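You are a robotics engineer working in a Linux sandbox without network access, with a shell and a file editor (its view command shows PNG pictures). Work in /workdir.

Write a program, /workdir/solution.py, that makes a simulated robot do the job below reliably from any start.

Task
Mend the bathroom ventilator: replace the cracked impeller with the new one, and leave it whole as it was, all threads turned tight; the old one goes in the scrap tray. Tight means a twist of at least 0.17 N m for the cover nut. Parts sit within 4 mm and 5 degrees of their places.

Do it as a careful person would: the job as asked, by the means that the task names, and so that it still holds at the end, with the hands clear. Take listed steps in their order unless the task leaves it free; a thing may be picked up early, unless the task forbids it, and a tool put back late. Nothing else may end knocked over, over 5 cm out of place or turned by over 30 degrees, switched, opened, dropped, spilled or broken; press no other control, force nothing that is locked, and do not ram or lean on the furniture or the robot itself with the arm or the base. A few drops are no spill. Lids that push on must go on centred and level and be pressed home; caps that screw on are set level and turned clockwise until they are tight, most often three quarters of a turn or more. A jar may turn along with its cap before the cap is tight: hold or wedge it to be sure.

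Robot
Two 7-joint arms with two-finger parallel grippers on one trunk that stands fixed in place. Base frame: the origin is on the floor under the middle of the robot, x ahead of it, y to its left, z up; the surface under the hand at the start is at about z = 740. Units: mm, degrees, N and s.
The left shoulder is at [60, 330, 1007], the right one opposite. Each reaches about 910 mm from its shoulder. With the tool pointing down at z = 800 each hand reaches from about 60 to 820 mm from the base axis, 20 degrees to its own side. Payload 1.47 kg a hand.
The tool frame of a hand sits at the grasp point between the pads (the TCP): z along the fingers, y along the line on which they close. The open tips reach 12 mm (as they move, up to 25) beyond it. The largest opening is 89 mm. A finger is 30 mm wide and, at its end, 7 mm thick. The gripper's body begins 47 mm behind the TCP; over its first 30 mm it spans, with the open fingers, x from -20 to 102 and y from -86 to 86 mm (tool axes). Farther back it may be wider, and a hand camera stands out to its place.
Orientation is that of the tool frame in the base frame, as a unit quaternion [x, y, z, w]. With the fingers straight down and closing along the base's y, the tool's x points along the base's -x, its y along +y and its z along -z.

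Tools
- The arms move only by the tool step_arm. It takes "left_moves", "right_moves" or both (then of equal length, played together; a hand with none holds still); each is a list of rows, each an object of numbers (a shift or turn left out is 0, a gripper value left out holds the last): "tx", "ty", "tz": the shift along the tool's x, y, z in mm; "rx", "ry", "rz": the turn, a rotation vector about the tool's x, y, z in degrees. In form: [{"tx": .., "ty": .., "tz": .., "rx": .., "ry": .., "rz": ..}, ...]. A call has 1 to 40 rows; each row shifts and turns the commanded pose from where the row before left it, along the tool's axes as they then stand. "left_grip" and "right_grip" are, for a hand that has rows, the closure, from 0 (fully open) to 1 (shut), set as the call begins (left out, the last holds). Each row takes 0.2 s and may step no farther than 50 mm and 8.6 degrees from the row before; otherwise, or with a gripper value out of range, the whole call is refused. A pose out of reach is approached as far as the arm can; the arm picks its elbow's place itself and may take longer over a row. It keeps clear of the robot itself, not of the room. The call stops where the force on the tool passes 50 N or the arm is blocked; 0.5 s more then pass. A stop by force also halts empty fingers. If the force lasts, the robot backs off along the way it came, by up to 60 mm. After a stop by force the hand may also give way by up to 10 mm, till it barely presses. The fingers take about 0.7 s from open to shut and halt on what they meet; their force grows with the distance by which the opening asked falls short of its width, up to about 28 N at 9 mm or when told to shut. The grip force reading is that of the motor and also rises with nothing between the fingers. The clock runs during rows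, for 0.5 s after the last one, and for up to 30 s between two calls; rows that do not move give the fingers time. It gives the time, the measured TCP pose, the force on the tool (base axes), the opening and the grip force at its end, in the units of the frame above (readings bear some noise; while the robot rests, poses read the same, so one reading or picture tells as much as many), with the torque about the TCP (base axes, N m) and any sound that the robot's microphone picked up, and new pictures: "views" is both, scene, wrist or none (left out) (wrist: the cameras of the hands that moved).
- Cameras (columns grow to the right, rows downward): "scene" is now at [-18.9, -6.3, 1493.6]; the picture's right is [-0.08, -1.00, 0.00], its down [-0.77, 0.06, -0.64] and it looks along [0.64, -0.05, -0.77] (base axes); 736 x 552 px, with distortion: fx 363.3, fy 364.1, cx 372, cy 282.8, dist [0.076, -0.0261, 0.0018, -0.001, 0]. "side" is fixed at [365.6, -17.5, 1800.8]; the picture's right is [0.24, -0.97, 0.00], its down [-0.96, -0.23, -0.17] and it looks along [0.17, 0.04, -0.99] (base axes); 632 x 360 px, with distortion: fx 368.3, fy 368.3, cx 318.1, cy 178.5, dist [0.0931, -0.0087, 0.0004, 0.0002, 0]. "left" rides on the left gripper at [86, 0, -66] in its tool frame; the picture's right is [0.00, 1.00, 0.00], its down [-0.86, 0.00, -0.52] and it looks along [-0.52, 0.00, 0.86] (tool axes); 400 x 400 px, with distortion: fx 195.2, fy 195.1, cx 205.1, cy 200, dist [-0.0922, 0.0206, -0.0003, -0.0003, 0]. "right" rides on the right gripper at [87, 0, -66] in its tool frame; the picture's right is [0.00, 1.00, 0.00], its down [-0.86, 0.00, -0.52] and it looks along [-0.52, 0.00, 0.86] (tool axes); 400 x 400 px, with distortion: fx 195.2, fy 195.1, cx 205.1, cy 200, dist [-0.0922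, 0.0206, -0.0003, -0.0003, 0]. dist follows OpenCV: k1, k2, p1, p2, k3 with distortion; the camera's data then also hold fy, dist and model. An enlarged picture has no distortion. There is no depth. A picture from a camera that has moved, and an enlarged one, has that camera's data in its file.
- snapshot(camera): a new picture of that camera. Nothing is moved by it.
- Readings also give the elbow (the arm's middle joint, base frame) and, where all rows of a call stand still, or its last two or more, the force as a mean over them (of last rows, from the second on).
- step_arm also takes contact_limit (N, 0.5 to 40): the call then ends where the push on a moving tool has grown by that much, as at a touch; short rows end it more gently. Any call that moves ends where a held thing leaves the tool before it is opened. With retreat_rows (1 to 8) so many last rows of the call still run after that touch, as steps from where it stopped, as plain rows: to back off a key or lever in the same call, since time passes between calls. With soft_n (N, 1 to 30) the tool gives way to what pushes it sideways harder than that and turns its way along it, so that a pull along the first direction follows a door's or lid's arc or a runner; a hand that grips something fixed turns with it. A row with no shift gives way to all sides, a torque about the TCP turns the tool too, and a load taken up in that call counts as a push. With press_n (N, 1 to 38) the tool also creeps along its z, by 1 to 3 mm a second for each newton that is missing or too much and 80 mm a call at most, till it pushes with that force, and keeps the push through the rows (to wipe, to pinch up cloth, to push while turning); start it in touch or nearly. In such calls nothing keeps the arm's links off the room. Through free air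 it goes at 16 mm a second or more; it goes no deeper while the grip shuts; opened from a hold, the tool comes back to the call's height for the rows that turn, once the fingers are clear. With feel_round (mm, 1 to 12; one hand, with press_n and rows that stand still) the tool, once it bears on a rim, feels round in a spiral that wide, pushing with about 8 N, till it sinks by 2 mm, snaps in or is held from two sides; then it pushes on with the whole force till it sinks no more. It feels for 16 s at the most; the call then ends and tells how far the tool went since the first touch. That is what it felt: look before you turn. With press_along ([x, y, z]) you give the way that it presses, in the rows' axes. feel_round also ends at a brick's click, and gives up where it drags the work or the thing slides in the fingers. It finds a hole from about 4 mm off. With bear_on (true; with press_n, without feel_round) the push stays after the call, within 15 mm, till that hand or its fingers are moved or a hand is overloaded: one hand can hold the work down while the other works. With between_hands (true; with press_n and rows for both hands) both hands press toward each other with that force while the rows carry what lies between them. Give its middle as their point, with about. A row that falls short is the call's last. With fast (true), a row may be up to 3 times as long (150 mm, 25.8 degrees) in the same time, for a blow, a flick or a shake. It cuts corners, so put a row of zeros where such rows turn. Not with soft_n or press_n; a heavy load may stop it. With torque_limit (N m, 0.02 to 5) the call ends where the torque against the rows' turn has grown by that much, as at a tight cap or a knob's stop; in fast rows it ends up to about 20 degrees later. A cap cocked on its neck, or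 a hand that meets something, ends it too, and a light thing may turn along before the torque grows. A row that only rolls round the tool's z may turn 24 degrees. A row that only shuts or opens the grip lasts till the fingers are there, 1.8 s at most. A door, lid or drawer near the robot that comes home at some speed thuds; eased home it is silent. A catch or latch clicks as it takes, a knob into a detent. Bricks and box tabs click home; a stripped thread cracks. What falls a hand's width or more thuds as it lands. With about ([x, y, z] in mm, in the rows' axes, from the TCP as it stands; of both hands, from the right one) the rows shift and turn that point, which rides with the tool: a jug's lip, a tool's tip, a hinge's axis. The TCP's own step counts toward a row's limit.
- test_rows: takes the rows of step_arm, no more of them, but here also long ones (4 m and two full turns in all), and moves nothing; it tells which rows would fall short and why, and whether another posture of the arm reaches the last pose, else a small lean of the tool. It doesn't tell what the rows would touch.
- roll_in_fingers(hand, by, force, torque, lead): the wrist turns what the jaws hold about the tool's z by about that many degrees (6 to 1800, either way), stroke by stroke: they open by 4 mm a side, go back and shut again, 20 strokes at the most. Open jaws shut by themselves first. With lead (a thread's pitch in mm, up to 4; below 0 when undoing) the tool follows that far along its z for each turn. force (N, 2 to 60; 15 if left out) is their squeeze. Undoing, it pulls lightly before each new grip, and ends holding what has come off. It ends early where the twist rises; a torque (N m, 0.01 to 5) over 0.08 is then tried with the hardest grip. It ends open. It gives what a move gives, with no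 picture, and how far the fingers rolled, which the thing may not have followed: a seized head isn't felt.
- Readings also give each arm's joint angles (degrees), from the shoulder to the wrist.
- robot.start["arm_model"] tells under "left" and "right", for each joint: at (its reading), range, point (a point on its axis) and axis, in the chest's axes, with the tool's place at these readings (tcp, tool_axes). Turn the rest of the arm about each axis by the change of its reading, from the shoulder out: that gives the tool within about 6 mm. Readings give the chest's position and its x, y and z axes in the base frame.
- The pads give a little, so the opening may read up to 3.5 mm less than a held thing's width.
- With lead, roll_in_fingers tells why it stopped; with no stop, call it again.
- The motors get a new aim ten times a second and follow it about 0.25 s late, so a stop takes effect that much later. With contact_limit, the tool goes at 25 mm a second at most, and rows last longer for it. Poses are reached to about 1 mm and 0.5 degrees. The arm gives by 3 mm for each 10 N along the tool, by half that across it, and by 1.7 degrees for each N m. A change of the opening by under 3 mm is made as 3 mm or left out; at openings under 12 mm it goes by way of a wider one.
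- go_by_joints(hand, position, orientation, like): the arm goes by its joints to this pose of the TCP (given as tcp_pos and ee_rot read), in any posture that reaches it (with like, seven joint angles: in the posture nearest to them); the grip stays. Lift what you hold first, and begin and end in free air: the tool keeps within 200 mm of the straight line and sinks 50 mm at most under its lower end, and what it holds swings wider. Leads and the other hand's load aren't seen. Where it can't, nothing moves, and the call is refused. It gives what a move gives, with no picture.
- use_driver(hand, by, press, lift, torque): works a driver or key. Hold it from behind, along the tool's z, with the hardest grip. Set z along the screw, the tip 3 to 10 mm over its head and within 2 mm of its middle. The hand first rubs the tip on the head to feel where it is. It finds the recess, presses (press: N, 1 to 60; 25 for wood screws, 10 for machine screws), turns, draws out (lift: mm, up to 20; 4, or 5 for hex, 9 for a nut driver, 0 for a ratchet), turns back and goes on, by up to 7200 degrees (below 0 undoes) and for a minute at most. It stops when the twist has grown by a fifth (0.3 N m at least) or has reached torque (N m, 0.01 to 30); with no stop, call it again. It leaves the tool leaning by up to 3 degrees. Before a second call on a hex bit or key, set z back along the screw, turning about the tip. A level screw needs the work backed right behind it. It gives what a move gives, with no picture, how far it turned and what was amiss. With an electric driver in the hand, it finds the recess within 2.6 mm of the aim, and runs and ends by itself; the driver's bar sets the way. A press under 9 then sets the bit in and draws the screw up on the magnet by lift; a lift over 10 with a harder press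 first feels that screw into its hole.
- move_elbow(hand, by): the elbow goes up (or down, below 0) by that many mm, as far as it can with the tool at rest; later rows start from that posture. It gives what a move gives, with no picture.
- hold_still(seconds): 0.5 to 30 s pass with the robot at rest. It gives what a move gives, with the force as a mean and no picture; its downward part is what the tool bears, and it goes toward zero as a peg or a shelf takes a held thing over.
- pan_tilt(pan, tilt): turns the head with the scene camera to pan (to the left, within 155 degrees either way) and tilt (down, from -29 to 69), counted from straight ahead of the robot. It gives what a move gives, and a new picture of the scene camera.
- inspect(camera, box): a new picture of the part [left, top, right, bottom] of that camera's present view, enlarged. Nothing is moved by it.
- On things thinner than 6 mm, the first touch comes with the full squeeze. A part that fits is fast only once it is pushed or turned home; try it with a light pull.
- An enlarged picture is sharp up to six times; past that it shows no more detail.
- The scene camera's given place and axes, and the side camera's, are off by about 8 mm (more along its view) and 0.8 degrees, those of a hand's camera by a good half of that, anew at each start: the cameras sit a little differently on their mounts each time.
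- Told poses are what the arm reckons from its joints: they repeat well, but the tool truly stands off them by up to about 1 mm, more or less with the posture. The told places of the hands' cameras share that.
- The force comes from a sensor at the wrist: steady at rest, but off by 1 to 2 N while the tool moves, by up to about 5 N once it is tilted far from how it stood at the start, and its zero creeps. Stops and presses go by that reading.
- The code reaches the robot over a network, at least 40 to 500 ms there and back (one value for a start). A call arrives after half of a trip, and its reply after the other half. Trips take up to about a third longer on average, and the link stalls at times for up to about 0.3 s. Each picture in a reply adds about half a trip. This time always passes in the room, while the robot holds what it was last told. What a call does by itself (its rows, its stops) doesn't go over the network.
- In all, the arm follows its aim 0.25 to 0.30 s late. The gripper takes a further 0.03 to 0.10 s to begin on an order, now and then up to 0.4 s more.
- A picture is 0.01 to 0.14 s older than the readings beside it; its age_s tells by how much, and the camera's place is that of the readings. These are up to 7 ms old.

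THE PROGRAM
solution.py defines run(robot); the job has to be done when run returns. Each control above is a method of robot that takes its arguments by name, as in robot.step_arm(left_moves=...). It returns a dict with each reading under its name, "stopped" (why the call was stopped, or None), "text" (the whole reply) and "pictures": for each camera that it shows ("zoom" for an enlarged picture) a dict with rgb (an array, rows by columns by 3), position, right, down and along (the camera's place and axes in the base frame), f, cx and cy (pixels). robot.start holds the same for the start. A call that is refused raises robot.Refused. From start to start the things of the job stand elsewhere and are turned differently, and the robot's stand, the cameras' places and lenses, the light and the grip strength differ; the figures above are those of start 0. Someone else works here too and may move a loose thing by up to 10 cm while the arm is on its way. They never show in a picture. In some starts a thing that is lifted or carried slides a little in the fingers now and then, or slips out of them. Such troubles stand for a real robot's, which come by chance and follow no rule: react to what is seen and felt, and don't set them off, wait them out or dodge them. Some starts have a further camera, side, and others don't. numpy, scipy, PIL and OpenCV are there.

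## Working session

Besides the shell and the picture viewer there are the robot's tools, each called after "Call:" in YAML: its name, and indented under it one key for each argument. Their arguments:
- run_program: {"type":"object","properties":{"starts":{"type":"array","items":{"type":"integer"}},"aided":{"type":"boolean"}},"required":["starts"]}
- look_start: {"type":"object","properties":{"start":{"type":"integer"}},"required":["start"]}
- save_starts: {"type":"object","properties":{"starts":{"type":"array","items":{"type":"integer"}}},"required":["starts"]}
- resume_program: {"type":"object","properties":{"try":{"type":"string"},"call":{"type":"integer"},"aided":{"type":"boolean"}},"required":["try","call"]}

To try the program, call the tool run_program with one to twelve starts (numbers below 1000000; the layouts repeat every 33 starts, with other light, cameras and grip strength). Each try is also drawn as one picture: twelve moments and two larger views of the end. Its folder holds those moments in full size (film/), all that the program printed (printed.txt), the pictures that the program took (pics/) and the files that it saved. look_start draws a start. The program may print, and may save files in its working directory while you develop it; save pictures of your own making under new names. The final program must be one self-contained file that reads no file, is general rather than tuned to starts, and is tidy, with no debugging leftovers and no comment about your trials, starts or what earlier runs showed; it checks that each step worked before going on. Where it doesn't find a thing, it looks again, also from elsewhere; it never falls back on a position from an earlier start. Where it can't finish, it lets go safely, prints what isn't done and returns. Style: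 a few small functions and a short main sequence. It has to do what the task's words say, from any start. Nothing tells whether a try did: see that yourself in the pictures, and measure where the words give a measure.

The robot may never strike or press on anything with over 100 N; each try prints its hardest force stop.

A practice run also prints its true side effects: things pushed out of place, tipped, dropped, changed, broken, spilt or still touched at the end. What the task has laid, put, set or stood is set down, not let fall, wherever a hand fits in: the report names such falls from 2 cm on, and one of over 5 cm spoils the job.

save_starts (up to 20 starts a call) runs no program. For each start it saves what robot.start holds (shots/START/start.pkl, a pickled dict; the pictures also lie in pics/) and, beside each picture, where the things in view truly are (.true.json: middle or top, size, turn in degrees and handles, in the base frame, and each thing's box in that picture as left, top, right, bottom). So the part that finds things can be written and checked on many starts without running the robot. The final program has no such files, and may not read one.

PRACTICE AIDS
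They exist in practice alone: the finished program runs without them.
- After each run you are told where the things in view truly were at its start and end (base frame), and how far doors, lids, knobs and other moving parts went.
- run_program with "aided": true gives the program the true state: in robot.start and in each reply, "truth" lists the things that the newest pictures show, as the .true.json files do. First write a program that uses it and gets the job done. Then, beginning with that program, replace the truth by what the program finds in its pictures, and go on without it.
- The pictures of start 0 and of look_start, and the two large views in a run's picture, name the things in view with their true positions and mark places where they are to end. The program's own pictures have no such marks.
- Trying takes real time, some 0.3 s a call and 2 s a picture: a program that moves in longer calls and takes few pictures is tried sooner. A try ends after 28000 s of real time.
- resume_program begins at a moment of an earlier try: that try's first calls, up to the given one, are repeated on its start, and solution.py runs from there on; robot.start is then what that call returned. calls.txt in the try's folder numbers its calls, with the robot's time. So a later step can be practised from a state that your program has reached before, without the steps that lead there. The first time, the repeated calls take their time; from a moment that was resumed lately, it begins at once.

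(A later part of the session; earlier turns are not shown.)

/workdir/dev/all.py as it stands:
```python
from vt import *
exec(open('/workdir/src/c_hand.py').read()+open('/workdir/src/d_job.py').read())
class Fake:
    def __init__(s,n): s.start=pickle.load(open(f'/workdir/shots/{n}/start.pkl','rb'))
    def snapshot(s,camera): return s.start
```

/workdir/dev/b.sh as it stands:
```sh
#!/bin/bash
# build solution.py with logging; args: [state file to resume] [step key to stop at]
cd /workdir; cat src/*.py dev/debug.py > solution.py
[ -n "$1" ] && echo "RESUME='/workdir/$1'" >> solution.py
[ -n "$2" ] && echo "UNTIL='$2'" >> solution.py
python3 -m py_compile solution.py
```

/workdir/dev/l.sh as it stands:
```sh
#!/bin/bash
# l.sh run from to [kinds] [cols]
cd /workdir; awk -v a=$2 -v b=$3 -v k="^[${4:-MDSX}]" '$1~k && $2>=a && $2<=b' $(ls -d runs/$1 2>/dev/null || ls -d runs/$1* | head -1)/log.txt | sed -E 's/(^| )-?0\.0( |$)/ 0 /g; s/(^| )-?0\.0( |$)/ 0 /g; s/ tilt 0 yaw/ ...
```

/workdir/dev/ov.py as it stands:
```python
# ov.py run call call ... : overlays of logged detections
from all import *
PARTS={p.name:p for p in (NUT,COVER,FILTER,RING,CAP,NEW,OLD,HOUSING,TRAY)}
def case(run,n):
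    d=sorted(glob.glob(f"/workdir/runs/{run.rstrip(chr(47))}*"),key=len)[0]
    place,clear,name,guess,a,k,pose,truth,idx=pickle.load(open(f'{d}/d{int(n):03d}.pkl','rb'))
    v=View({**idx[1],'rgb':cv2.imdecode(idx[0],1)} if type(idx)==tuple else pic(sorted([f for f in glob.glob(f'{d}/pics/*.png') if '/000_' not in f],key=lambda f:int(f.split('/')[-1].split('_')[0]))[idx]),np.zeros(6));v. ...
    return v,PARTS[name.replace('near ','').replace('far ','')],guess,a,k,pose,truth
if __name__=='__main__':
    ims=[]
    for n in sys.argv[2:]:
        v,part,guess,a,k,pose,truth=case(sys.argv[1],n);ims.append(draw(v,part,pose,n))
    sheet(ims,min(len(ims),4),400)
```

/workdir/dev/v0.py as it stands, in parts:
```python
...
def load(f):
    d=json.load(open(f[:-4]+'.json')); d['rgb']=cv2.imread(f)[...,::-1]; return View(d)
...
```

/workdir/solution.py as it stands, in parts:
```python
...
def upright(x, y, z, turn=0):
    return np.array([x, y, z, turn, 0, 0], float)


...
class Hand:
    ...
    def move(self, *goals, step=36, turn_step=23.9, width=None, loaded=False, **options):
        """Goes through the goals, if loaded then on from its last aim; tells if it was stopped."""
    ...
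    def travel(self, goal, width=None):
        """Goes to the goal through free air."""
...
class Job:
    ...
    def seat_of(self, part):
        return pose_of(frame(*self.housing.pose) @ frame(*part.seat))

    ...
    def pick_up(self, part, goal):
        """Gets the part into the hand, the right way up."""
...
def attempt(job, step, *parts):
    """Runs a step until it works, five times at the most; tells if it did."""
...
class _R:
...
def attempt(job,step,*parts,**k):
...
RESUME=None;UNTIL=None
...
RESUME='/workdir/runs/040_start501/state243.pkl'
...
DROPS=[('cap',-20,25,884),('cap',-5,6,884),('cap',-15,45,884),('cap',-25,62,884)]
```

```bash
cd /workdir && dev/l.sh 045_start501 280 400 MSX 150 | head -40; cd dev; PYTHONPATH=$PYTHONPATH:. python ov.py 045_start501 266 268 280
```

```text
281l travel @ 621.0 201.0 848.9 124.2 -0.1 0.1 |e -0.2 -0.2 -0.2 0.2 |F 0.5 -0.3 -0.5 |T 0.01 |w 38.0 
283l travel @ 439.4 240.0 1056.9 -163.4 0 0 |e -0.6 0 -0.1 -0.1 |F 0.4 0 -0.4 |T 0.01 |w 38.0 
285l travel @ 440.0 240.0 1057.1 -88.4 -0.2 0.2 |e 0 0 0.1 -0.1 |F 0.3 0.3 0 |T 0.00 |w 38.0 
287l travel @ 440.2 240.3 1056.7 -13.1 0 0 |e 0.2 0.3 -0.3 0.2 |F 0.5 0.2 -0.4 |T 0.01 |w 38.0 
289l travel @ 440.5 240.3 1057.2 61.5 0 -0.2 |e 0.5 0.3 0.2 -0.2 |F 0.3 0.2 -0.4 |T 0.00 |w 38.0 
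291l travel @ 439.8 240.1 1057.5 136.7 0.2 0.4 |e -0.2 0.1 0.5 0 |F 0.5 0.3 -0.4 |T 0.01 |w 38.0 
293l travel @ 632.0 181.9 825.7 125.5 0.1 -0.2 |e 0.5 -0.8 0.7 0.2 |F 0.5 0 -0.5 |T 0.02 |w 38.0 
295l travel @ 623.3 199.8 830.1 125.0 -0.1 -0.1 |e 0.2 0.4 0.2 -0.3 |F 0.3 0.1 -0.2 |T 0.02 |w 38.0 
296l lower @ 623.4 199.4 806.6 125.6 -0.1 -0.1 |e 0.3 0 6.7 0.3 |F 0.3 0.2 0.3 |T 0.01 |w 38.0 r10 force   
297l straddle @ 623.0 199.1 836.6 125.6 -0.3 0 |e -0.5 -0.3 0 0 |F 0.4 0.4 -0.3 |T 0.00 |w 38.0 
X 297 the fingers met something at the spinner cap
298l travel @ 441.5 305.3 1091.3 -158.8 0 -0.1 |e 1.2 -0.5 1.3 -0.2 |F 0.4 0.3 -0.8 |T 0.02 |w 38.0 
300l travel @ 599.7 200.3 978.5 -163.4 0 -0.3 |e -0.3 1.0 -1.5 0.2 |F 0.5 0.3 -0.9 |T 0.01 |w 38.0 
302l travel @ 600.1 199.1 980.8 -88.7 0.4 -0.1 |e 0.1 -0.2 0.8 -0.1 |F 0.5 0.2 -0.6 |T 0.01 |w 38.0 
304l travel @ 600.5 199.1 980.5 -13.6 0.2 0 |e 0.5 -0.3 0.5 0 |F 0.4 0.1 -0.4 |T 0.00 |w 38.0 
306l travel @ 600.2 199.3 978.6 61.2 -0.2 0 |e 0.2 0 -1.4 -0.2 |F 0.3 0.3 -0.4 |T 0.00 |w 38.0 
308l travel @ 599.8 199.7 980.9 136.5 0.1 -0.1 |e -0.2 0.3 0.9 0.1 |F 0.4 0.4 -0.6 |T 0.01 |w 38.0 
310l travel @ 629.4 185.8 827.8 80.5 0.1 0.2 |e -0.2 0.4 0.2 0.1 |F 0.4 0.4 -0.3 |T 0.01 |w 38.0 
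312l travel @ 632.5 179.2 805.4 80.7 0.7 0.5 |e 1.7 2.5 11.5 0.3 |F -6.4 4.2 19.7 |T 0.02 |w 40.0 
313l travel @ 633.2 179.0 805.4 80.5 0.4 0 |e 2.3 2.3 11.5 0.1 |F -7.9 5.6 36.4 |T 0.12 |w 41.6 
X 313 the left hand did not get to [631. 177. 794.]
314l travel @ 415.2 221.3 1024.6 -160.5 0.1 1.3 |e -4.8 1.3 -25.4 -0.5 |F 0.2 0 -0.5 |T 0.00 |w 38.4 
315l travel @ 419.7 219.9 1049.7 -160.0 0.2 0.1 |e -0.3 -0.1 -0.3 0 |F 0.3 0.2 -0.5 |T 0.00 |w 38.4 
317l travel @ 440.1 306.5 1090.3 -158.7 0.2 0.2 |e -0.2 0.6 0.3 -0.1 |F 0.3 0.2 -0.3 |T 0.01 |w 38.4 
319l travel @ 600.1 177.7 979.1 -165.6 -0.2 -0.3 |e 0.1 1.1 -0.9 0.2 |F 0.4 0.3 -0.5 |T 0.01 |w 38.4 
321l travel @ 599.8 175.9 979.6 -90.9 -0.2 -0.1 |e -0.2 -0.8 -0.4 0 |F 0.4 0.2 -0.4 |T 0.01 |w 38.4 
323l travel @ 600.0 177.1 979.6 -15.9 -0.1 -0.2 |e 0 0.4 -0.4 0 |F 0.3 0.2 -0.6 |T 0.00 |w 38.4 
325l travel @ 600.6 176.7 979.8 59.3 -0.1 -0.1 |e 0.6 0 -0.2 0.2 |F 0.5 0.4 -0.5 |T 0.00 |w 38.4 
327l travel @ 600.0 176.7 979.4 133.9 -0.1 -0.2 |e 0 0 -0.6 -0.2 |F 0.4 0.3 -0.5 |T 0.00 |w 38.4 
329l travel @ 629.2 185.3 828.1 81.2 0.2 -0.1 |e -0.2 0.6 0.1 -0.1 |F 0.5 0.5 -0.4 |T 0.01 |w 38.4 
331l travel @ 631.8 178.6 806.0 81.4 -0.2 0.3 |e 1.2 -0.6 7.0 0.1 |F -1.2 1.6 10.9 |T 0.01 |w 39.2 
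332l travel @ 632.4 178.5 805.8 81.4 0.3 -0.1 |e 1.7 -0.7 6.8 0.1 |F -3.8 1.7 20.7 |T -0.02 |w 40.0 
X 332 the left hand did not get to [631. 179. 799.]
333l travel @ 437.8 308.9 1075.3 -158.7 0.1 0.5 |e -2.5 3.1 -14.7 -0.1 |F 0.4 0.2 -0.5 |T 0.00 |w 38.4 
334l travel @ 439.9 305.5 1089.9 -158.6 0 0 |e -0.4 -0.4 -0.1 0.1 |F 0.5 0.1 -0.4 |T 0.00 |w 38.4 
336l travel @ 599.5 178.5 979.1 -166.0 0.2 0 |e -0.5 -0.8 -0.9 -0.4 |F 0.4 0.2 -0.7 |T 0.00 |w 38.4 
338l travel @ 599.9 179.4 980.5 -90.2 -0.1 0.1 |e -0.1 0.2 0.5 0.4 |F 0.3 0.2 -0.1 |T 0.00 |w 38.4 
340l travel @ 599.9 179.4 979.0 -15.4 -0.2 0 |e -0.1 0.1 -1.0 0.2 |F 0.3 0.3 -0.4 |T 0.00 |w 38.4 
342l travel @ 600.2 179.7 980.4 59.1 0.1 -0.1 |e 0.2 0.5 0.4 -0.3 |F 0.3 0.3 -0.3 |T 0.01 |w 38.4 
344l travel @ 600.1 180.1 980.5 134.6 -0.2 -0.2 |e 0.1 0.8 0.5 0.2 |F 0.2 0.3 -0.5 |T 0.00 |w 38.4 
```

View /workdir/pics/s.png

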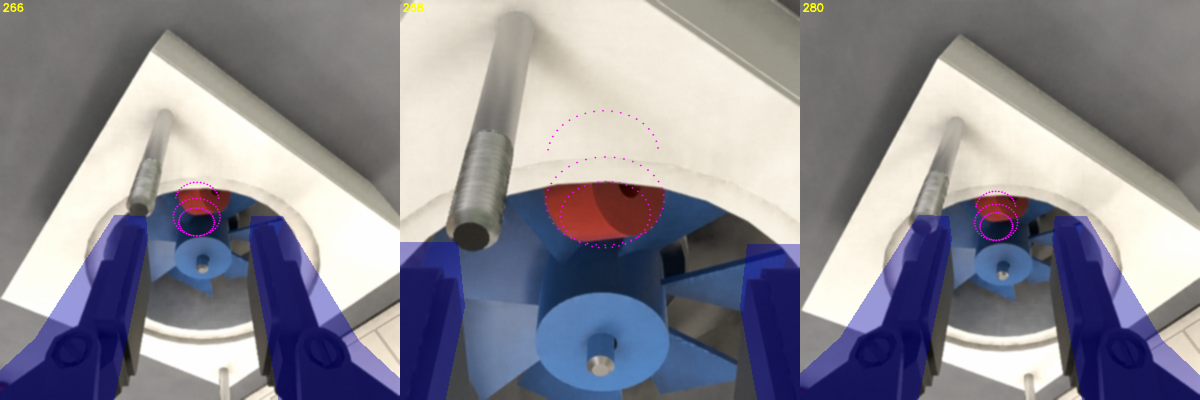

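```bash
cd /workdir && cat > dev/exp_drop.py <<'EOF'

def run(robot):
    _S['resume']=_p.load(open(RESUME,'rb'));_S['n']=int(RESUME[-7:-4]);_S['resume']['key']='prep'
    job=Job(_R(robot));h=job.hand
    def prep(): pass
    attempt(job,prep)
    def drop(part):
        job.pick_up(part,job.seat_of(part));s=job.seat_of(part);h.travel(upright(s[0]+W[0],s[1]+W[1],W[2],s[3]))
        h.part=None;h.move(h.aim,width=part.width+8);part.pose,part.astray=upright(*h.aim[:4]),True
    for name,*W in DROPS:
        part=getattr(job,name)
        if W: attempt(job,drop,part)
        ok=attempt(job,job.put_on,part);print(name,W,ok)
        if not ok: break
    attempt(job,job.stand_clear)
EOF
cat > dev/x.sh <<'EOF'
#!/bin/bash
# x.sh "DROPS list" : drop experiment from 040_start501@243
cd /workdir; dev/b.sh runs/040_start501/state243.pkl; cat dev/exp_drop.py >> solution.py; echo "DROPS=$1" >> solution.py; python -m py_compile solution.py
EOF
chmod +x dev/x.sh; dev/x.sh "[('ring',0,0,884),('ring',-150,120,884),('ring',-30,40,884),('filter',0,0,884),('filter',-20,50,884),('filter',-20,95,884),('cover',0,0,884),('cover',-200,0,884),('cover',-50,0,884)]"; grep -n "^RESUME" solution.py
```

```text
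1096:RESUME=None;UNTIL=None
1104:RESUME='/workdir/runs/040_start501/state243.pkl'
```

Call:
resume_program:
  try: "040_start501"
  call: 243
  aided: true

```text
start 501: the program ran to its end; ended at 851 s after 219 calls; force stops 0; side effects: none; picture: runs/046_start501/film.png
truly, at the start (base frame, mm): new impeller middle [518.0, 65.0, 762.0], turned -136.0 degrees; inlet ring middle [695.0, 140.0, 814.0], turned -90.0 degrees; dust filter middle [695.0, 140.0, 829.0], turned -90.0 degrees; louvred cover middle [695.0, 140.0, 836.0], turned -90.0 degrees; cover nut middle [636.0, 199.0, 855.0], turned -90.0 degrees; cover nut middle [754.0, 81.0, 855.0], turned -90.0 degrees; scrap top [605.0, -200.0, 753.0], turned -90.0 degrees; scrap tray middle [605.0, -200.0, 762.0], turned -90.0 degrees; letter box lock of flat 7 middle [462.0, -460.0, 990.0], turned to 0.0 degrees (shut 0.0, open 90.0); letter box door of flat 7 middle [562.0, -446.0, 1007.0], turned to 0.0 degrees (shut 0.0, open 88.0); letter flap of flat 7 middle [562.0, -446.0, 1040.0], turned to -0.0 degrees (shut 0.0, open 80.0); letter box lock of flat 5 middle [462.0, -460.0, 1115.0], turned to 0.0 degrees (shut 0.0, open 90.0); letter box door of flat 5 middle [562.0, -446.0, 1132.0], turned to 0.0 degrees (shut 0.0, open 88.0); letter box door of flat 8 middle [292.0, -446.0, 1007.0], turned to 0.0 degrees (shut 0.0, open 88.0); letter flap of flat 8 middle [292.0, -446.0, 1040.0], turned to -0.0 degrees (shut 0.0, open 80.0); letter flap of flat 5 middle [562.0, -446.0, 1165.0], turned to -0.0 degrees (shut 0.0, open 80.0)
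truly, at the end (base frame, mm): new impeller middle [651.0, 155.0, 784.0], turned 89.0 degrees; inlet ring middle [651.0, 156.0, 814.0], turned 151.0 degrees; dust filter middle [632.0, 254.0, 795.0], turned 77.0 degrees; louvred cover middle [393.0, 154.0, 767.0], turned -90.0 degrees; spinner cap middle [710.0, 432.0, 757.0], turned -90.0 degrees; cover nut middle [637.0, 342.0, 757.0], turned 44.0 degrees; cover nut middle [570.0, 342.0, 757.0], turned -12.0 degrees; cracked impeller middle [609.0, -204.0, 766.0], turned -179.0 degrees; scrap top [605.0, -200.0, 753.0], turned -90.0 degrees; letter box door of flat 8 middle [292.0, -446.0, 1007.0], turned to 0.0 degrees (shut 0.0, open 88.0); letter flap of flat 8 middle [292.0, -446.0, 1040.0], turned to -0.0 degrees (shut 0.0, open 80.0); letter box door of flat 6 middle [292.0, -446.0, 1132.0], turned to 0.0 degrees (shut 0.0, open 88.0); letter flap of flat 6 middle [292.0, -446.0, 1165.0], turned to -0.0 degrees (shut 0.0, open 80.0); letter box lock of flat 7 middle [462.0, -460.0, 990.0], turned to 0.0 degrees (shut 0.0, open 90.0); letter box lock of flat 8 middle [192.0, -460.0, 990.0], turned to 0.0 degrees (shut 0.0, open 90.0); letter box lock of flat 5 middle [462.0, -460.0, 1115.0], turned to 0.0 degrees (shut 0.0, open 90.0)
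truly, parts that move: letter box lock of flat 7 turns from 0 (shut) to 90 (open) degrees: 0 at the start, 0 to 0 on the way, 0 at the end; letter box door of flat 7 turns from 0 (shut) to 88 (open) degrees: 0 at the start, 0 to 0 on the way, 0 at the end; letter flap of flat 7 turns from 0 (shut) to 80 (open) degrees: -0 at the start, -0 to -0 on the way, -0 at the end; letter box lock of flat 5 turns from 0 (shut) to 90 (open) degrees: 0 at the start, 0 to 0 on the way, 0 at the end; letter box door of flat 5 turns from 0 (shut) to 88 (open) degrees: 0 at the start, 0 to 0 on the way, 0 at the end; letter box door of flat 8 turns from 0 (shut) to 88 (open) degrees: 0 at the start, 0 to 0 on the way, 0 at the end; letter flap of flat 8 turns from 0 (shut) to 80 (open) degrees: -0 at the start, -0 to -0 on the way, -0 at the end; letter flap of flat 5 turns from 0 (shut) to 80 (open) degrees: -0 at the start, -0 to -0 on the way, -0 at the end
ring [0, 0, 884] True
ring [-150, 120, 884] True
ring [-30, 40, 884] True
filter [0, 0, 884] True
filter [-20, 50, 884] True
put on dust filter: the dust filter is not to be seen
put on dust filter: the dust filter is not to be seen
put on dust filter: the dust filter is not to be seen
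put on dust filter: the dust filter is not to be seen
put on dust filter: the dust filter is not to be seen
filter [-20, 95, 884] False
```

```bash
cd /workdir; grep -E "^D" runs/046_start501/log.txt | tail -1 | cut -c1-200; python - <<'EOF'
import cv2,glob,numpy as np
fs=sorted(glob.glob('runs/046_start501/pics/*left*.png'),key=lambda f:int(f.split('/')[-1].split('_')[0]))
print(fs[-8:])
ims=[cv2.imread(f) for f in fs[-6:-3]]
cv2.imwrite('pics/s.png',np.hstack(ims))
EOF
```

```text
D 460 dust filter 0.00 560.0 380.0 740.0 -89.8 0.0 0.0 |d 0.0 0.0 0.0 0.0 0.0 0.0 |free  |true 632 254 795 tilt 53 yaw 77.0 err -72.0 126.0 -45.0 0.0s
['runs/046_start501/pics/497_left.png', 'runs/046_start501/pics/499_left.png', 'runs/046_start501/pics/502_left.png', 'runs/046_start501/pics/504_left.png', 'runs/046_start501/pics/506_left.png', 'runs/046_start501/pics/508_left.png', 'runs/046_start501/pics/510_left.png', 'runs/046_start501/pics/512_left.png']
```

View /workdir/pics/s.png

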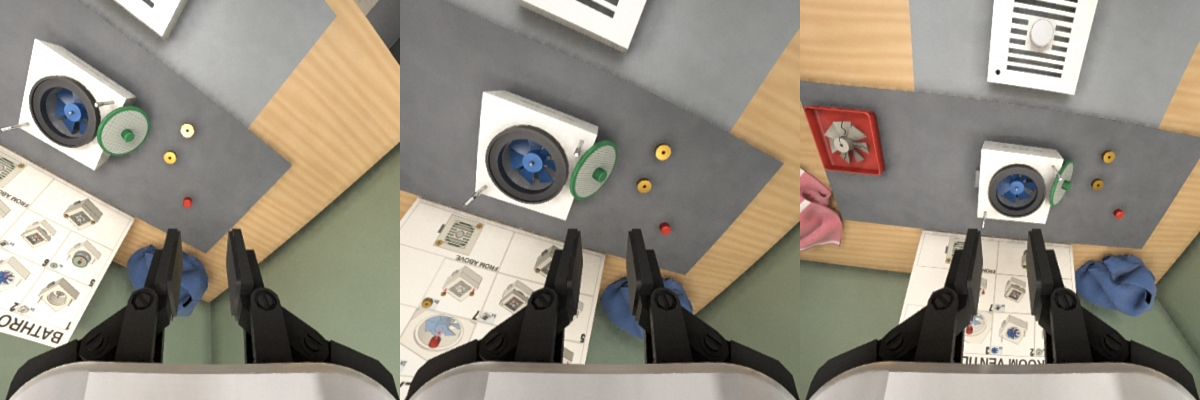

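```bash
cd /workdir && dev/x.sh "[('new',0,0,884),('new',1,-1,816),('new',-20,190,884),('ring',),('filter',),('cover',0,0,884),('cover',-250,0,884),('cover',3,3,870),('cover',-50,0,884)]"
```

```text
(no output)
```

Call:
resume_program:
  try: "040_start501"
  call: 243
  aided: true

```text
start 501: the program ran to its end; ended at 718 s after 90 calls; force stops 0; side effects: none; picture: runs/047_start501/film.png
truly, at the start (base frame, mm): new impeller middle [518.0, 65.0, 762.0], turned -136.0 degrees; inlet ring middle [695.0, 140.0, 814.0], turned -90.0 degrees; dust filter middle [695.0, 140.0, 829.0], turned -90.0 degrees; louvred cover middle [695.0, 140.0, 836.0], turned -90.0 degrees; cover nut middle [636.0, 199.0, 855.0], turned -90.0 degrees; cover nut middle [754.0, 81.0, 855.0], turned -90.0 degrees; scrap top [605.0, -200.0, 753.0], turned -90.0 degrees; scrap tray middle [605.0, -200.0, 762.0], turned -90.0 degrees; letter box lock of flat 7 middle [462.0, -460.0, 990.0], turned to 0.0 degrees (shut 0.0, open 90.0); letter box door of flat 7 middle [562.0, -446.0, 1007.0], turned to 0.0 degrees (shut 0.0, open 88.0); letter flap of flat 7 middle [562.0, -446.0, 1040.0], turned to -0.0 degrees (shut 0.0, open 80.0); letter box lock of flat 5 middle [462.0, -460.0, 1115.0], turned to 0.0 degrees (shut 0.0, open 90.0); letter box door of flat 5 middle [562.0, -446.0, 1132.0], turned to 0.0 degrees (shut 0.0, open 88.0); letter box door of flat 8 middle [292.0, -446.0, 1007.0], turned to 0.0 degrees (shut 0.0, open 88.0); letter flap of flat 8 middle [292.0, -446.0, 1040.0], turned to -0.0 degrees (shut 0.0, open 80.0); letter flap of flat 5 middle [562.0, -446.0, 1165.0], turned to -0.0 degrees (shut 0.0, open 80.0)
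truly, at the end (base frame, mm): new impeller middle [665.0, 172.0, 796.0], turned 116.0 degrees; inlet ring middle [402.0, 328.0, 749.0], turned -90.0 degrees; dust filter middle [615.0, 431.0, 759.0], turned -90.0 degrees; louvred cover middle [395.0, 155.0, 767.0], turned -90.0 degrees; spinner cap middle [710.0, 432.0, 757.0], turned -90.0 degrees; cover nut middle [637.0, 342.0, 757.0], turned 44.0 degrees; cover nut middle [570.0, 342.0, 757.0], turned -12.0 degrees; cracked impeller middle [609.0, -204.0, 766.0], turned -179.0 degrees; scrap top [605.0, -200.0, 753.0], turned -90.0 degrees; letter box door of flat 8 middle [292.0, -446.0, 1007.0], turned to 0.0 degrees (shut 0.0, open 88.0); letter flap of flat 8 middle [292.0, -446.0, 1040.0], turned to -0.0 degrees (shut 0.0, open 80.0); letter box door of flat 6 middle [292.0, -446.0, 1132.0], turned to 0.0 degrees (shut 0.0, open 88.0); letter flap of flat 6 middle [292.0, -446.0, 1165.0], turned to -0.0 degrees (shut 0.0, open 80.0); letter box lock of flat 7 middle [462.0, -460.0, 990.0], turned to 0.0 degrees (shut 0.0, open 90.0); letter box lock of flat 8 middle [192.0, -460.0, 990.0], turned to 0.0 degrees (shut 0.0, open 90.0); letter box lock of flat 5 middle [462.0, -460.0, 1115.0], turned to 0.0 degrees (shut 0.0, open 90.0)
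truly, parts that move: letter box lock of flat 7 turns from 0 (shut) to 90 (open) degrees: 0 at the start, 0 to 0 on the way, 0 at the end; letter box door of flat 7 turns from 0 (shut) to 88 (open) degrees: 0 at the start, 0 to 0 on the way, 0 at the end; letter flap of flat 7 turns from 0 (shut) to 80 (open) degrees: -0 at the start, -0 to -0 on the way, -0 at the end; letter box lock of flat 5 turns from 0 (shut) to 90 (open) degrees: 0 at the start, 0 to 0 on the way, 0 at the end; letter box door of flat 5 turns from 0 (shut) to 88 (open) degrees: 0 at the start, 0 to 0 on the way, 0 at the end; letter box door of flat 8 turns from 0 (shut) to 88 (open) degrees: 0 at the start, 0 to 0 on the way, 0 at the end; letter flap of flat 8 turns from 0 (shut) to 80 (open) degrees: -0 at the start, -0 to -0 on the way, -0 at the end; letter flap of flat 5 turns from 0 (shut) to 80 (open) degrees: -0 at the start, -0 to -0 on the way, -0 at the end
put on new impeller: the fingers met something at the new impeller
put on new impeller: the fingers met something at the new impeller
put on new impeller: the new impeller is not to be seen
put on new impeller: the new impeller is not to be seen
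put on new impeller: the new impeller is not to be seen
new [0, 0, 884] False
```

```bash
cd /workdir; dev/l.sh 047_start501 250 285 MDX 175 | grep -v " 0.00 " | awk '!($1=="D" && $2==p){print} {p=($1=="D")?$2:""}' | head -40; ls runs/047_start501/d*.pkl | head -12 | xargs -n1 basename | tr '\n' ' '
```

```text
250l grasp @ 650.9 156.3 771.3 45.2 0 0 |e 0.1 0.5 0.3 0 |F -1.8 2.2 6.0 |T 0.02 |w 30.0 
251l lift @ 650.5 156.0 795.7 45.0 0 0 |e -0.3 0.2 -0.3 -0.1 |F 0.3 0.7 -0.7 |T 0.01 |w 30.0 
D 256 new impeller 0.14 856.8 423.9 771.0 45.2 0 0 |d 256.8 267.5 0 0 0 0 |free 20.8 20.9 0.2 0 37.1 1.4 |true 665 172 797 tilt 63 yaw 115.0 err 191.8 251.9 -13.0
257l travel @ 559.6 120.3 1060.0 -172.9 -0.2 -0.1 |e -0.4 0.3 0 -0.1 |F 0.2 0 -0.6 |T 0.01 |w 38.0 
D 258 new impeller 0.30 903.9 505.8 771.0 45.2 0 0 |d 343.9 385.8 0 0 0 0 |free -73.1 -82.3 70.3 0 0.4 -16.8 |true 665 172 797 tilt 63 yaw 115.0 err 238.9 333.8 -13.0
D 260 new impeller 0.40 652.0 182.5 771.2 45.2 0.1 -6.8 |d 212.0 -57.5 0.2 0 0.1 -6.8 |free 0 -0.2 0 0 -0.1 -0.2 |true 665 172 797 tilt 63 yaw 115.0 err -14.1 11.6 -12.9
D 262 new impeller 0.22 647.4 198.8 779.2 87.2 14.6 10.0 |d -4.6 16.3 17.2 0 14.6 10.0 |free -0.3 2.9 4.1 0 1.3 0.3 |true 665 172 797 tilt 63 yaw 115.0 err -15.5 23.4 -5.5
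263l travel @ 675.2 182.7 831.3 87.0 0.2 0 |e -0.3 -0.3 -0.3 -0.2 |F 0.7 0 -0.1 |T 0.01 |w 46.0 
D 264 new impeller 0.53 682.3 176.9 781.2 87.2 -12.1 -24.3 |d 6.8 -6.1 -0.4 0 -12.1 -24.3 |free 0 0 0.1 0 -0.1 0 |true 665 172 797 tilt 63 yaw 115.0 err 12.1 7.6 -4.2
265l travel @ 682.5 181.1 812.3 87.7 -12.3 -24.4 |e 0.2 4.2 1.1 0.5 |F 0.1 2.9 2.4 |T -0.11 |w 46.0 
266l travel @ 682.4 179.7 810.8 87.2 -11.8 -24.3 |e 0.1 2.8 -0.4 0 |F -1.1 6.8 3.2 |T -0.16 |w 46.4 
267l lower @ 682.4 172.1 804.3 86.7 -12.2 -24.2 |e 0.1 -4.8 23.1 -0.5 |F 0.9 2.4 1.2 |T -0.07 |w 46.4 r5 force  w 
268l straddle @ 681.5 170.0 834.9 86.8 -12.3 -24.3 |e -0.9 -2.2 0.5 0.1 |F 0.3 0.2 -0.3 |T -0.05 |w 46.0 
X 268 the fingers met something at the new impeller
D 270 new impeller 0.26 666.1 170.1 771.0 87.2 0 0 |d 66.1 -6.8 0 0 0 0 |free -12.1 20.5 27.9 0 56.1 6.4 |true 663 173 797 tilt 60 yaw 117.0 err 3.1 -2.9 -13.0
D 272 new impeller 0.37 921.6 505.4 772.9 87.2 -0.8 -20.3 |d 361.6 385.4 1.9 0 -0.8 -20.3 |free -0.7 -0.6 0.7 0 0.1 -0.1 |true 663 173 797 tilt 60 yaw 117.0 err 254.1 332.8 -1
D 274 new impeller 0.34 842.7 411.8 771.0 87.2 0 0 |d 402.7 171.8 0 0 0 0 |free -43.4 -10.2 32.2 0 22.8 -1.5 |true 663 173 797 tilt 60 yaw 117.0 err 179.7 238.8 -13.0
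275l travel @ 519.8 -28.4 1059.3 -187.7 0.2 0 |e -0.2 1.6 -0.7 0.4 |F 0.4 0.2 -0.4 |T 0.01 |w 46.0 
D 276 new impeller 0.22 670.6 172.0 792.5 87.2 17.2 -15.7 |d 150.6 202.0 21.5 0 17.2 -15.7 |free -0.1 -0.1 0.2 0 0.1 -0.1 |true 663 173 797 tilt 60 yaw 117.0 err 3.9 -4.6 7.5
D 278 new impeller 0.41 669.1 173.7 771.0 87.2 0 0 |d 109.1 -206.3 0 0 0 0 |free -32.8 30.0 62.7 0 -0.7 3.5 |true 663 173 797 tilt 60 yaw 117.0 err 6.1 0.7 -13.0
D 280 new impeller 0.70 660.7 185.6 779.3 42.2 -8.3 18.2 |d -8.3 11.9 17.3 0 -8.3 18.2 |free 0 0 0 0 0 0 |true 663 173 797 tilt 60 yaw 117.0 err 1.8 10.8 -5.4
281l travel @ 660.6 185.1 829.3 42.5 -0.1 0 |e -0.1 -0.5 0 0.2 |F 0.2 0.2 -0.4 |T 0.01 |w 46.0 
D 282 new impeller 0.74 663.8 183.1 778.3 42.2 -6.3 8.9 |d 3.1 -2.4 -1.1 0 -6.3 8.9 |free 0 0 0 0 0 0 |true 663 173 797 tilt 60 yaw 117.0 err 3.2 9.6 -6.0
283l travel @ 664.1 183.3 809.6 41.7 -5.9 8.8 |e 0.3 0.2 1.3 -0.5 |F 0.5 0.2 0.1 |T 0.02 |w 46.0 
284l lower @ 663.7 183.0 792.0 42.3 -6.7 8.9 |e -0.1 -0.1 13.8 0.1 |F 0.5 0 -0.4 |T 0.03 |w 46.0 r8 force  w 
285l straddle @ 663.0 184.1 821.5 42.3 -6.6 9.0 |e -0.7 1.1 -0.5 0 |F 0.3 0 -0.2 |T 0.02 |w 46.0 
X 285 the fingers met something at the new impeller
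d245.pkl d247.pkl d256.pkl d258.pkl d260.pkl d262.pkl d264.pkl d270.pkl d272.pkl d274.pkl d276.pkl d278.pkl 
```

```bash
cd /workdir/dev; PYTHONPATH=$PYTHONPATH:. python ov.py 047_start501 256 262 280
```

```text
(no output)
```

View /workdir/pics/s.png

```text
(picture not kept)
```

```bash
cd /workdir; for d in runs/0[2-4]*; do if grep -q "slipped" $d/printed.txt 2>/dev/null; then echo "== $d: $(grep slipped $d/printed.txt | tr '\n' ';' | cut -c1-200)"; fi; done; ls -d runs/0{17,18,19,2[0-9],3[0-2],40}* | wc -l
```

```text
== runs/021_start16: take off far cover nut: the far cover nut slipped out of the fingers;
== runs/025_start6: put on far cover nut: the far cover nut slipped out of the fingers;
== runs/027_start15: take off spinner cap: the spinner cap slipped out of the fingers;put on near cover nut: the near cover nut slipped out of the fingers;
== runs/027_start18: put on inlet ring: the inlet ring slipped out of the fingers;
== runs/028_start21: draw near: the new impeller slipped out of the fingers;
== runs/028_start23: take off far cover nut: the far cover nut slipped out of the fingers;
== runs/029_start23: take off far cover nut: the far cover nut slipped out of the fingers;take off far cover nut: the far cover nut slipped out of the fingers;
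== runs/031_start26: put on new impeller: the new impeller slipped out of the fingers;
== runs/040_start32: take off far cover nut: the far cover nut slipped out of the fingers;
== runs/040_start502: take off far cover nut: the far cover nut slipped out of the fingers;take off far cover nut: the far cover nut slipped out of the fingers;
== runs/040_start508: put on dust filter: the dust filter slipped out of the fingers;
== runs/043_start32: take off far cover nut: the far cover nut slipped out of the fingers;
== runs/044_start32: drop far cover nut: the far cover nut slipped out of the fingers;
64
```

```bash
cd /workdir; for d in 021_start16 025_start6 027_start15 027_start18 029_start23 040_start32 040_start502 040_start508; do echo "== $d"; grep -B2 -E "^X.*slipped" runs/$d/log.txt | grep -E "^M" | sed -E 's/\|e [^|]*//; s/\|T [^|]*//; s/\|q [-0-9 ]+//' | cut -c1-170; done
```

```text
== 021_start16
M 125 271 l set_down/check_hold @ 449.4 155.5 784.9 -89.8 0.2 -0.2 |F -0.3 0.3 0.3 |w 0.0 in row 1 (left hand): the held thing left the tool; the commanded p 
== 025_start6
M 369 699 l take/grasp @ 450.0 154.2 740.0 -90.4 0.1 -0.1 |F -0.3 0.6 0.5 |w 24.5 
M 370 701 l take/lift @ 450.4 154.3 765.5 -90.4 0.1 0.1 |F -0.4 0.4 0.5 |w 0.0 in row 6 (left hand): the held thing left the tool; the commanded p 
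== 027_start15
M 210 468 l set_down/check_hold @ 721.6 390.7 782.2 45.2 0.0 0.1 |F 0.0 0.6 -0.2 |w 22.0 
M 211 470 l set_down/lower @ 721.0 391.7 771.1 45.2 -0.0 0.3 |F 0.2 0.6 0.0 |w 0.0 in row 5 (left hand): the held thing left the tool; the commanded p 
M 357 754 l take/lift @ 655.8 343.6 774.3 -89.7 0.1 0.1 |F 0.0 0.5 0.0 |w 24.5 
M 358 756 l take/lift @ 656.0 344.3 878.1 -89.7 -0.0 -0.2 |F -0.1 0.6 0.1 |w 0.0 in row 4 (left hand): the held thing left the tool; the commanded p 
== 027_start18
M 272 553 l take/lift @ 354.1 469.7 765.9 -90.2 0.1 0.1 |F 0.1 0.3 0.0 |w 17.1 
M 273 554 l take/lift @ 352.5 469.8 883.5 -90.2 -0.0 0.3 |F 0.0 0.5 -0.2 |w 0.0 in row 4 (left hand): the held thing left the tool; the commanded p 
== 029_start23
M 110 246 l take/lift @ 685.3 40.3 884.1 129.9 -0.1 -0.0 |F 0.0 0.0 -0.4 |w 24.0 
M 111 251 l set_down/travel @ 663.3 249.5 884.4 -58.2 -0.0 -0.4 |F -0.1 0.2 -0.3 |w 0.0 in row 23 (left hand): the held thing left the tool; the commanded  ['heard: thud'
M 160 374 l take/lift @ 398.7 101.1 884.9 90.2 0.3 -0.0 |F 0.1 0.3 -0.7 |w 24.8 
M 161 376 l set_down/travel @ 458.1 149.4 883.3 43.4 -0.1 -0.1 |F -0.1 0.0 -0.3 |w 0.0 in row 6 (left hand): the held thing left the tool; the commanded p ['heard: thud']
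== 040_start32
M 127 301 l take/lift @ 685.7 41.0 883.5 130.3 0.0 -0.1 |F 0.1 -0.6 -0.5 |w 24.0 
M 128 304 l set_down/travel @ 639.0 122.6 884.2 55.9 -0.1 -0.2 |F 0.0 -0.5 -0.4 |w 0.0 in row 9 (left hand): the held thing left the tool; the commanded p 
== 040_start502
M 125 270 l take/lift @ 708.2 96.7 883.8 135.2 -0.1 -0.3 |F -0.4 -0.2 -0.6 |w 24.4 
M 126 276 l set_down/travel @ 483.5 147.8 884.7 -59.2 -0.0 -0.4 |F 0.1 0.2 -0.1 |w 0.0 in row 24 (left hand): the held thing left the tool; the commanded  ['heard: thud']
M 141 307 l take/lift @ 415.2 128.7 883.4 -59.2 -0.3 0.1 |F -0.1 0.0 -0.5 |w 24.0 
M 142 309 l set_down/travel @ 447.4 191.3 849.7 -90.0 0.2 0.2 |F -0.2 -0.2 -0.3 |w 0.0 in row 6 (left hand): the held thing left the tool; the commanded p ['heard: thud']
== 040_start508
M 287 535 l take/lift @ 671.6 301.0 774.7 -90.2 0.4 -0.1 |F 0.3 0.1 -0.2 |w 19.9 
M 288 537 l take/lift @ 672.2 300.7 884.2 -89.8 -0.2 0.0 |F 0.2 0.0 0.3 |w 0.0 in row 4 (left hand): the held thing left the tool; the commanded p 
```

```bash
cd /workdir && dev/x.sh "[('new',-20,190,884),('ring',),('filter',),('cover',-250,0,884),('cover',0,0,884),('cover',3,3,870),('cover',-50,0,884)]"
```

```text
(no output)
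```

Call:
resume_program:
  try: "040_start501"
  call: 243
  aided: true

```text
start 501: the program ran to its end; ended at 1488 s after 242 calls; force stops 1, the hardest at 50 N; side effects: none; picture: runs/048_start501/film.png
truly, at the start (base frame, mm): new impeller middle [518.0, 65.0, 762.0], turned -136.0 degrees; inlet ring middle [695.0, 140.0, 814.0], turned -90.0 degrees; dust filter middle [695.0, 140.0, 829.0], turned -90.0 degrees; louvred cover middle [695.0, 140.0, 836.0], turned -90.0 degrees; cover nut middle [636.0, 199.0, 855.0], turned -90.0 degrees; cover nut middle [754.0, 81.0, 855.0], turned -90.0 degrees; scrap top [605.0, -200.0, 753.0], turned -90.0 degrees; scrap tray middle [605.0, -200.0, 762.0], turned -90.0 degrees; letter box lock of flat 7 middle [462.0, -460.0, 990.0], turned to 0.0 degrees (shut 0.0, open 90.0); letter box door of flat 7 middle [562.0, -446.0, 1007.0], turned to 0.0 degrees (shut 0.0, open 88.0); letter flap of flat 7 middle [562.0, -446.0, 1040.0], turned to -0.0 degrees (shut 0.0, open 80.0); letter box lock of flat 5 middle [462.0, -460.0, 1115.0], turned to 0.0 degrees (shut 0.0, open 90.0); letter box door of flat 5 middle [562.0, -446.0, 1132.0], turned to 0.0 degrees (shut 0.0, open 88.0); letter box door of flat 8 middle [292.0, -446.0, 1007.0], turned to 0.0 degrees (shut 0.0, open 88.0); letter flap of flat 8 middle [292.0, -446.0, 1040.0], turned to -0.0 degrees (shut 0.0, open 80.0); letter flap of flat 5 middle [562.0, -446.0, 1165.0], turned to -0.0 degrees (shut 0.0, open 80.0)
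truly, at the end (base frame, mm): new impeller middle [650.0, 156.0, 784.0], turned 88.0 degrees; inlet ring middle [650.0, 157.0, 814.0], turned -89.0 degrees; dust filter middle [652.0, 157.0, 829.0], turned -89.0 degrees; louvred cover middle [534.0, 164.0, 812.0], turned -97.0 degrees; spinner cap middle [710.0, 432.0, 757.0], turned -90.0 degrees; cover nut middle [637.0, 342.0, 757.0], turned 44.0 degrees; cover nut middle [570.0, 342.0, 757.0], turned -12.0 degrees; cracked impeller middle [609.0, -204.0, 766.0], turned -179.0 degrees; scrap top [605.0, -200.0, 753.0], turned -90.0 degrees; letter box door of flat 8 middle [292.0, -446.0, 1007.0], turned to 0.0 degrees (shut 0.0, open 88.0); letter flap of flat 8 middle [292.0, -446.0, 1040.0], turned to -0.0 degrees (shut 0.0, open 80.0); letter box door of flat 6 middle [292.0, -446.0, 1132.0], turned to 0.0 degrees (shut 0.0, open 88.0); letter flap of flat 6 middle [292.0, -446.0, 1165.0], turned to -0.0 degrees (shut 0.0, open 80.0); letter box lock of flat 7 middle [462.0, -460.0, 990.0], turned to 0.0 degrees (shut 0.0, open 90.0); letter box lock of flat 8 middle [192.0, -460.0, 990.0], turned to 0.0 degrees (shut 0.0, open 90.0); letter box lock of flat 5 middle [462.0, -460.0, 1115.0], turned to 0.0 degrees (shut 0.0, open 90.0)
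truly, parts that move: letter box lock of flat 7 turns from 0 (shut) to 90 (open) degrees: 0 at the start, 0 to 0 on the way, 0 at the end; letter box door of flat 7 turns from 0 (shut) to 88 (open) degrees: 0 at the start, 0 to 0 on the way, 0 at the end; letter flap of flat 7 turns from 0 (shut) to 80 (open) degrees: -0 at the start, -0 to -0 on the way, -0 at the end; letter box lock of flat 5 turns from 0 (shut) to 90 (open) degrees: 0 at the start, 0 to 0 on the way, 0 at the end; letter box door of flat 5 turns from 0 (shut) to 88 (open) degrees: 0 at the start, 0 to 0 on the way, 0 at the end; letter box door of flat 8 turns from 0 (shut) to 88 (open) degrees: 0 at the start, 0 to 0 on the way, 0 at the end; letter flap of flat 8 turns from 0 (shut) to 80 (open) degrees: -0 at the start, -0 to -0 on the way, -0 at the end; letter flap of flat 5 turns from 0 (shut) to 80 (open) degrees: -0 at the start, -0 to -0 on the way, -0 at the end
new [-20, 190, 884] True
ring [] True
filter [] True
cover [-250, 0, 884] True
cover [0, 0, 884] True
cover [3, 3, 870] True
put on cover: the left hand did not get to [540. 168. 799.]
put on cover: the left hand did not get to [529. 171. 781.]
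put on cover: the left hand did not get to [600. 156. 980.]
put on cover: the cover is not to be seen
put on cover: the cover is not to be seen
cover [-50, 0, 884] False
```

```bash
cd /workdir; n=$(grep -E "^X" runs/048_start501/log.txt | head -1 | awk '{print $2}'); dev/l.sh 048_start501 $((n-10)) $((n+16)) MDX 185 | grep -v " 0.00 [0-9]" | awk '!($1=="D" && $2==p){print} {p=($1=="D")?$2:""}' | sed -E 's/\|free [^|]*//' | head -40
```

```text
423l travel @ 601.3 155.3 883.7 -90.2 0 -0.2 |e -0.1 -0.4 -0.3 -0.4 |F 0.2 0.1 -1.2 |T -0.02 |w 34.0 
M 424 903 l drop @ 601.9 155.5 884.2 -89.7 0 -0.2 |e 0.5 -0.2 0.2 0.1 |F 0 0 -0.4 |T -0.01 |w 42.0 
425l travel @ 599.6 156.3 980.1 -168.1 -0.3 0.3 |e -0.4 0.7 0.1 -0.2 |F 0 0 -0.3 |T 0.01 |w 42.0 
D 426 cover 0.40 915.4 296.1 809.0 -163.4 0 0 |d 315.4 140.4 0 -73.5 0 0 |true 527 172 812 tilt 38 yaw -105.0 err 388.4 124.1 24.0
427l travel @ 559.6 119.6 1060.7 -172.4 -0.1 -0.2 |e -0.4 -0.4 0.7 0.3 |F -0.3 0 -0.2 |T -0.01 |w 42.0 
D 428 cover 0.49 525.5 171.4 795.7 -105.1 -2.6 20.7 |d -34.5 51.4 -13.3 -15.3 -2.6 20.7 |true 527 172 812 tilt 38 yaw -105.0 err -11.0 0.7 8.9
429l travel @ 441.0 240.4 1058.9 -163.6 0.2 0.3 |e 1.0 0.4 -1.1 -0.2 |F -0.1 0.1 -0.1 |T -0.01 |w 42.0 
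D 430 cover 0.42 512.6 169.5 809.0 -105.1 0 0 |d 72.6 -70.5 0 -15.3 0 0 |true 527 172 812 tilt 38 yaw -105.0 err -14.4 -2.5 24.0
431l travel @ 523.6 185.2 800.8 -100.4 -0.3 0.1 |e 1.3 0 1.8 0.1 |F -0.9 0.9 4.1 |T 0.01 |w 50.4 
D 432 cover 0.22 512.1 191.4 745.1 -107.6 3.8 -5.3 |d -10.2 6.2 5.1 -7.1 3.8 -5.3 |true 527 172 812 tilt 38 yaw -105.0 err -12.0 20.4 -40.1
433l travel @ 541.9 166.9 803.3 -103.5 0.2 0.6 |e 1.5 -1.5 4.3 -0.2 |F -2.8 0.6 2.9 |T 0.00 |w 50.8 r7 force on the tool passed its limit at 50  
X 433 the left hand did not get to [540. 168. 799.]
434l travel @ 600.1 155.7 980.1 -167.7 0.1 0.2 |e 0.1 0 0.1 0.2 |F -0.1 0.3 -0.1 |T -0.01 |w 50.0 
D 435 cover 0.44 918.8 294.7 809.0 -170.7 0 0 |d 318.8 139.0 0 -80.9 0 0 |true 527 173 812 tilt 38 yaw -105.0 err 391.8 121.7 24.0
436l travel @ 560.3 119.6 1059.5 -172.5 -0.1 -0.2 |e 0.3 -0.4 -0.5 0.2 |F -0.1 0.3 -0.3 |T 0.00 |w 50.0 
D 437 cover 0.44 618.4 158.2 814.2 -89.8 0 -3.3 |d 58.4 38.2 5.2 0 0 -3.3 |true 527 173 812 tilt 38 yaw -105.0 err 93.0 -14.8 29.1
438l travel @ 440.6 241.0 1059.5 -163.9 0 0 |e 0.6 1.0 -0.5 -0.6 |F -0.2 0 -0.5 |T 0.01 |w 50.0 
D 439 cover 0.43 512.3 170.8 809.0 -105.9 0 0 |d 72.3 -69.2 0 -16.0 0 0 |true 527 173 812 tilt 38 yaw -105.0 err -14.7 -2.2 24.0
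440l travel @ 527.7 184.9 803.3 -100.5 -0.3 0.4 |e 2.6 -0.3 4.3 0.3 |F 0.6 0.2 5.3 |T -0.05 |w 50.4 
441l travel @ 528.4 185.0 802.4 -101.2 0.1 0.7 |e 3.4 -0.1 3.4 -0.5 |F 2.3 0.1 9.0 |T -0.10 |w 51.2 
D 442 cover 0.30 528.9 171.1 731.4 -101.5 -7.0 4.9 |d 3.9 -14.1 -8.6 -0.7 -7.0 4.9 |true 527 172 813 tilt 34 yaw -101.0 err -1.0 -3.7 -54.9
443l travel @ 537.6 174.9 794.4 -100.8 0 1.4 |e 8.7 3.8 13.0 0.7 |F 7.9 7.3 25.9 |T -0.04 |w 55.6 
444l travel @ 536.9 174.8 793.8 -101.1 -0.4 0.9 |e 8.0 3.7 12.4 0.3 |F 11.2 14.2 42.4 |T -0.06 |w 56.4 
X 444 the left hand did not get to [529. 171. 781.]
445l travel @ 521.3 166.5 855.5 -105.2 0.5 -2.5 |e -78.7 10.8 -124.5 62.7 |F -0.2 0 -0.9 |T 0.00 |w 47.2 r3 held thing left the tool; the commanded p 
X 445 the left hand did not get to [600. 156. 980.]
446l travel @ 599.5 155.8 979.9 -167.7 0.2 -0.3 |e -0.5 0.1 -0.1 0.2 |F -0.3 0.1 -0.5 |T -0.01 |w 50.4 
D 447 cover 0.41 919.7 295.0 809.0 -170.5 0 0 |d 319.7 139.4 0 -80.7 0 0 |true 522 168 812 tilt 37 yaw -106.0 err 397.7 127.0 24.0
448l travel @ 559.2 121.1 1059.6 -172.9 -0.2 0 |e -0.8 1.1 -0.4 -0.1 |F 0.1 0.4 -0.8 |T 0.00 |w 50.4 
D 449 cover 0.52 522.1 169.4 798.0 -106.4 -7.0 21.2 |d -37.9 49.4 -11.0 -16.6 -7.0 21.2 |true 522 168 812 tilt 37 yaw -106.0 err -10.2 1.3 11.0
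```

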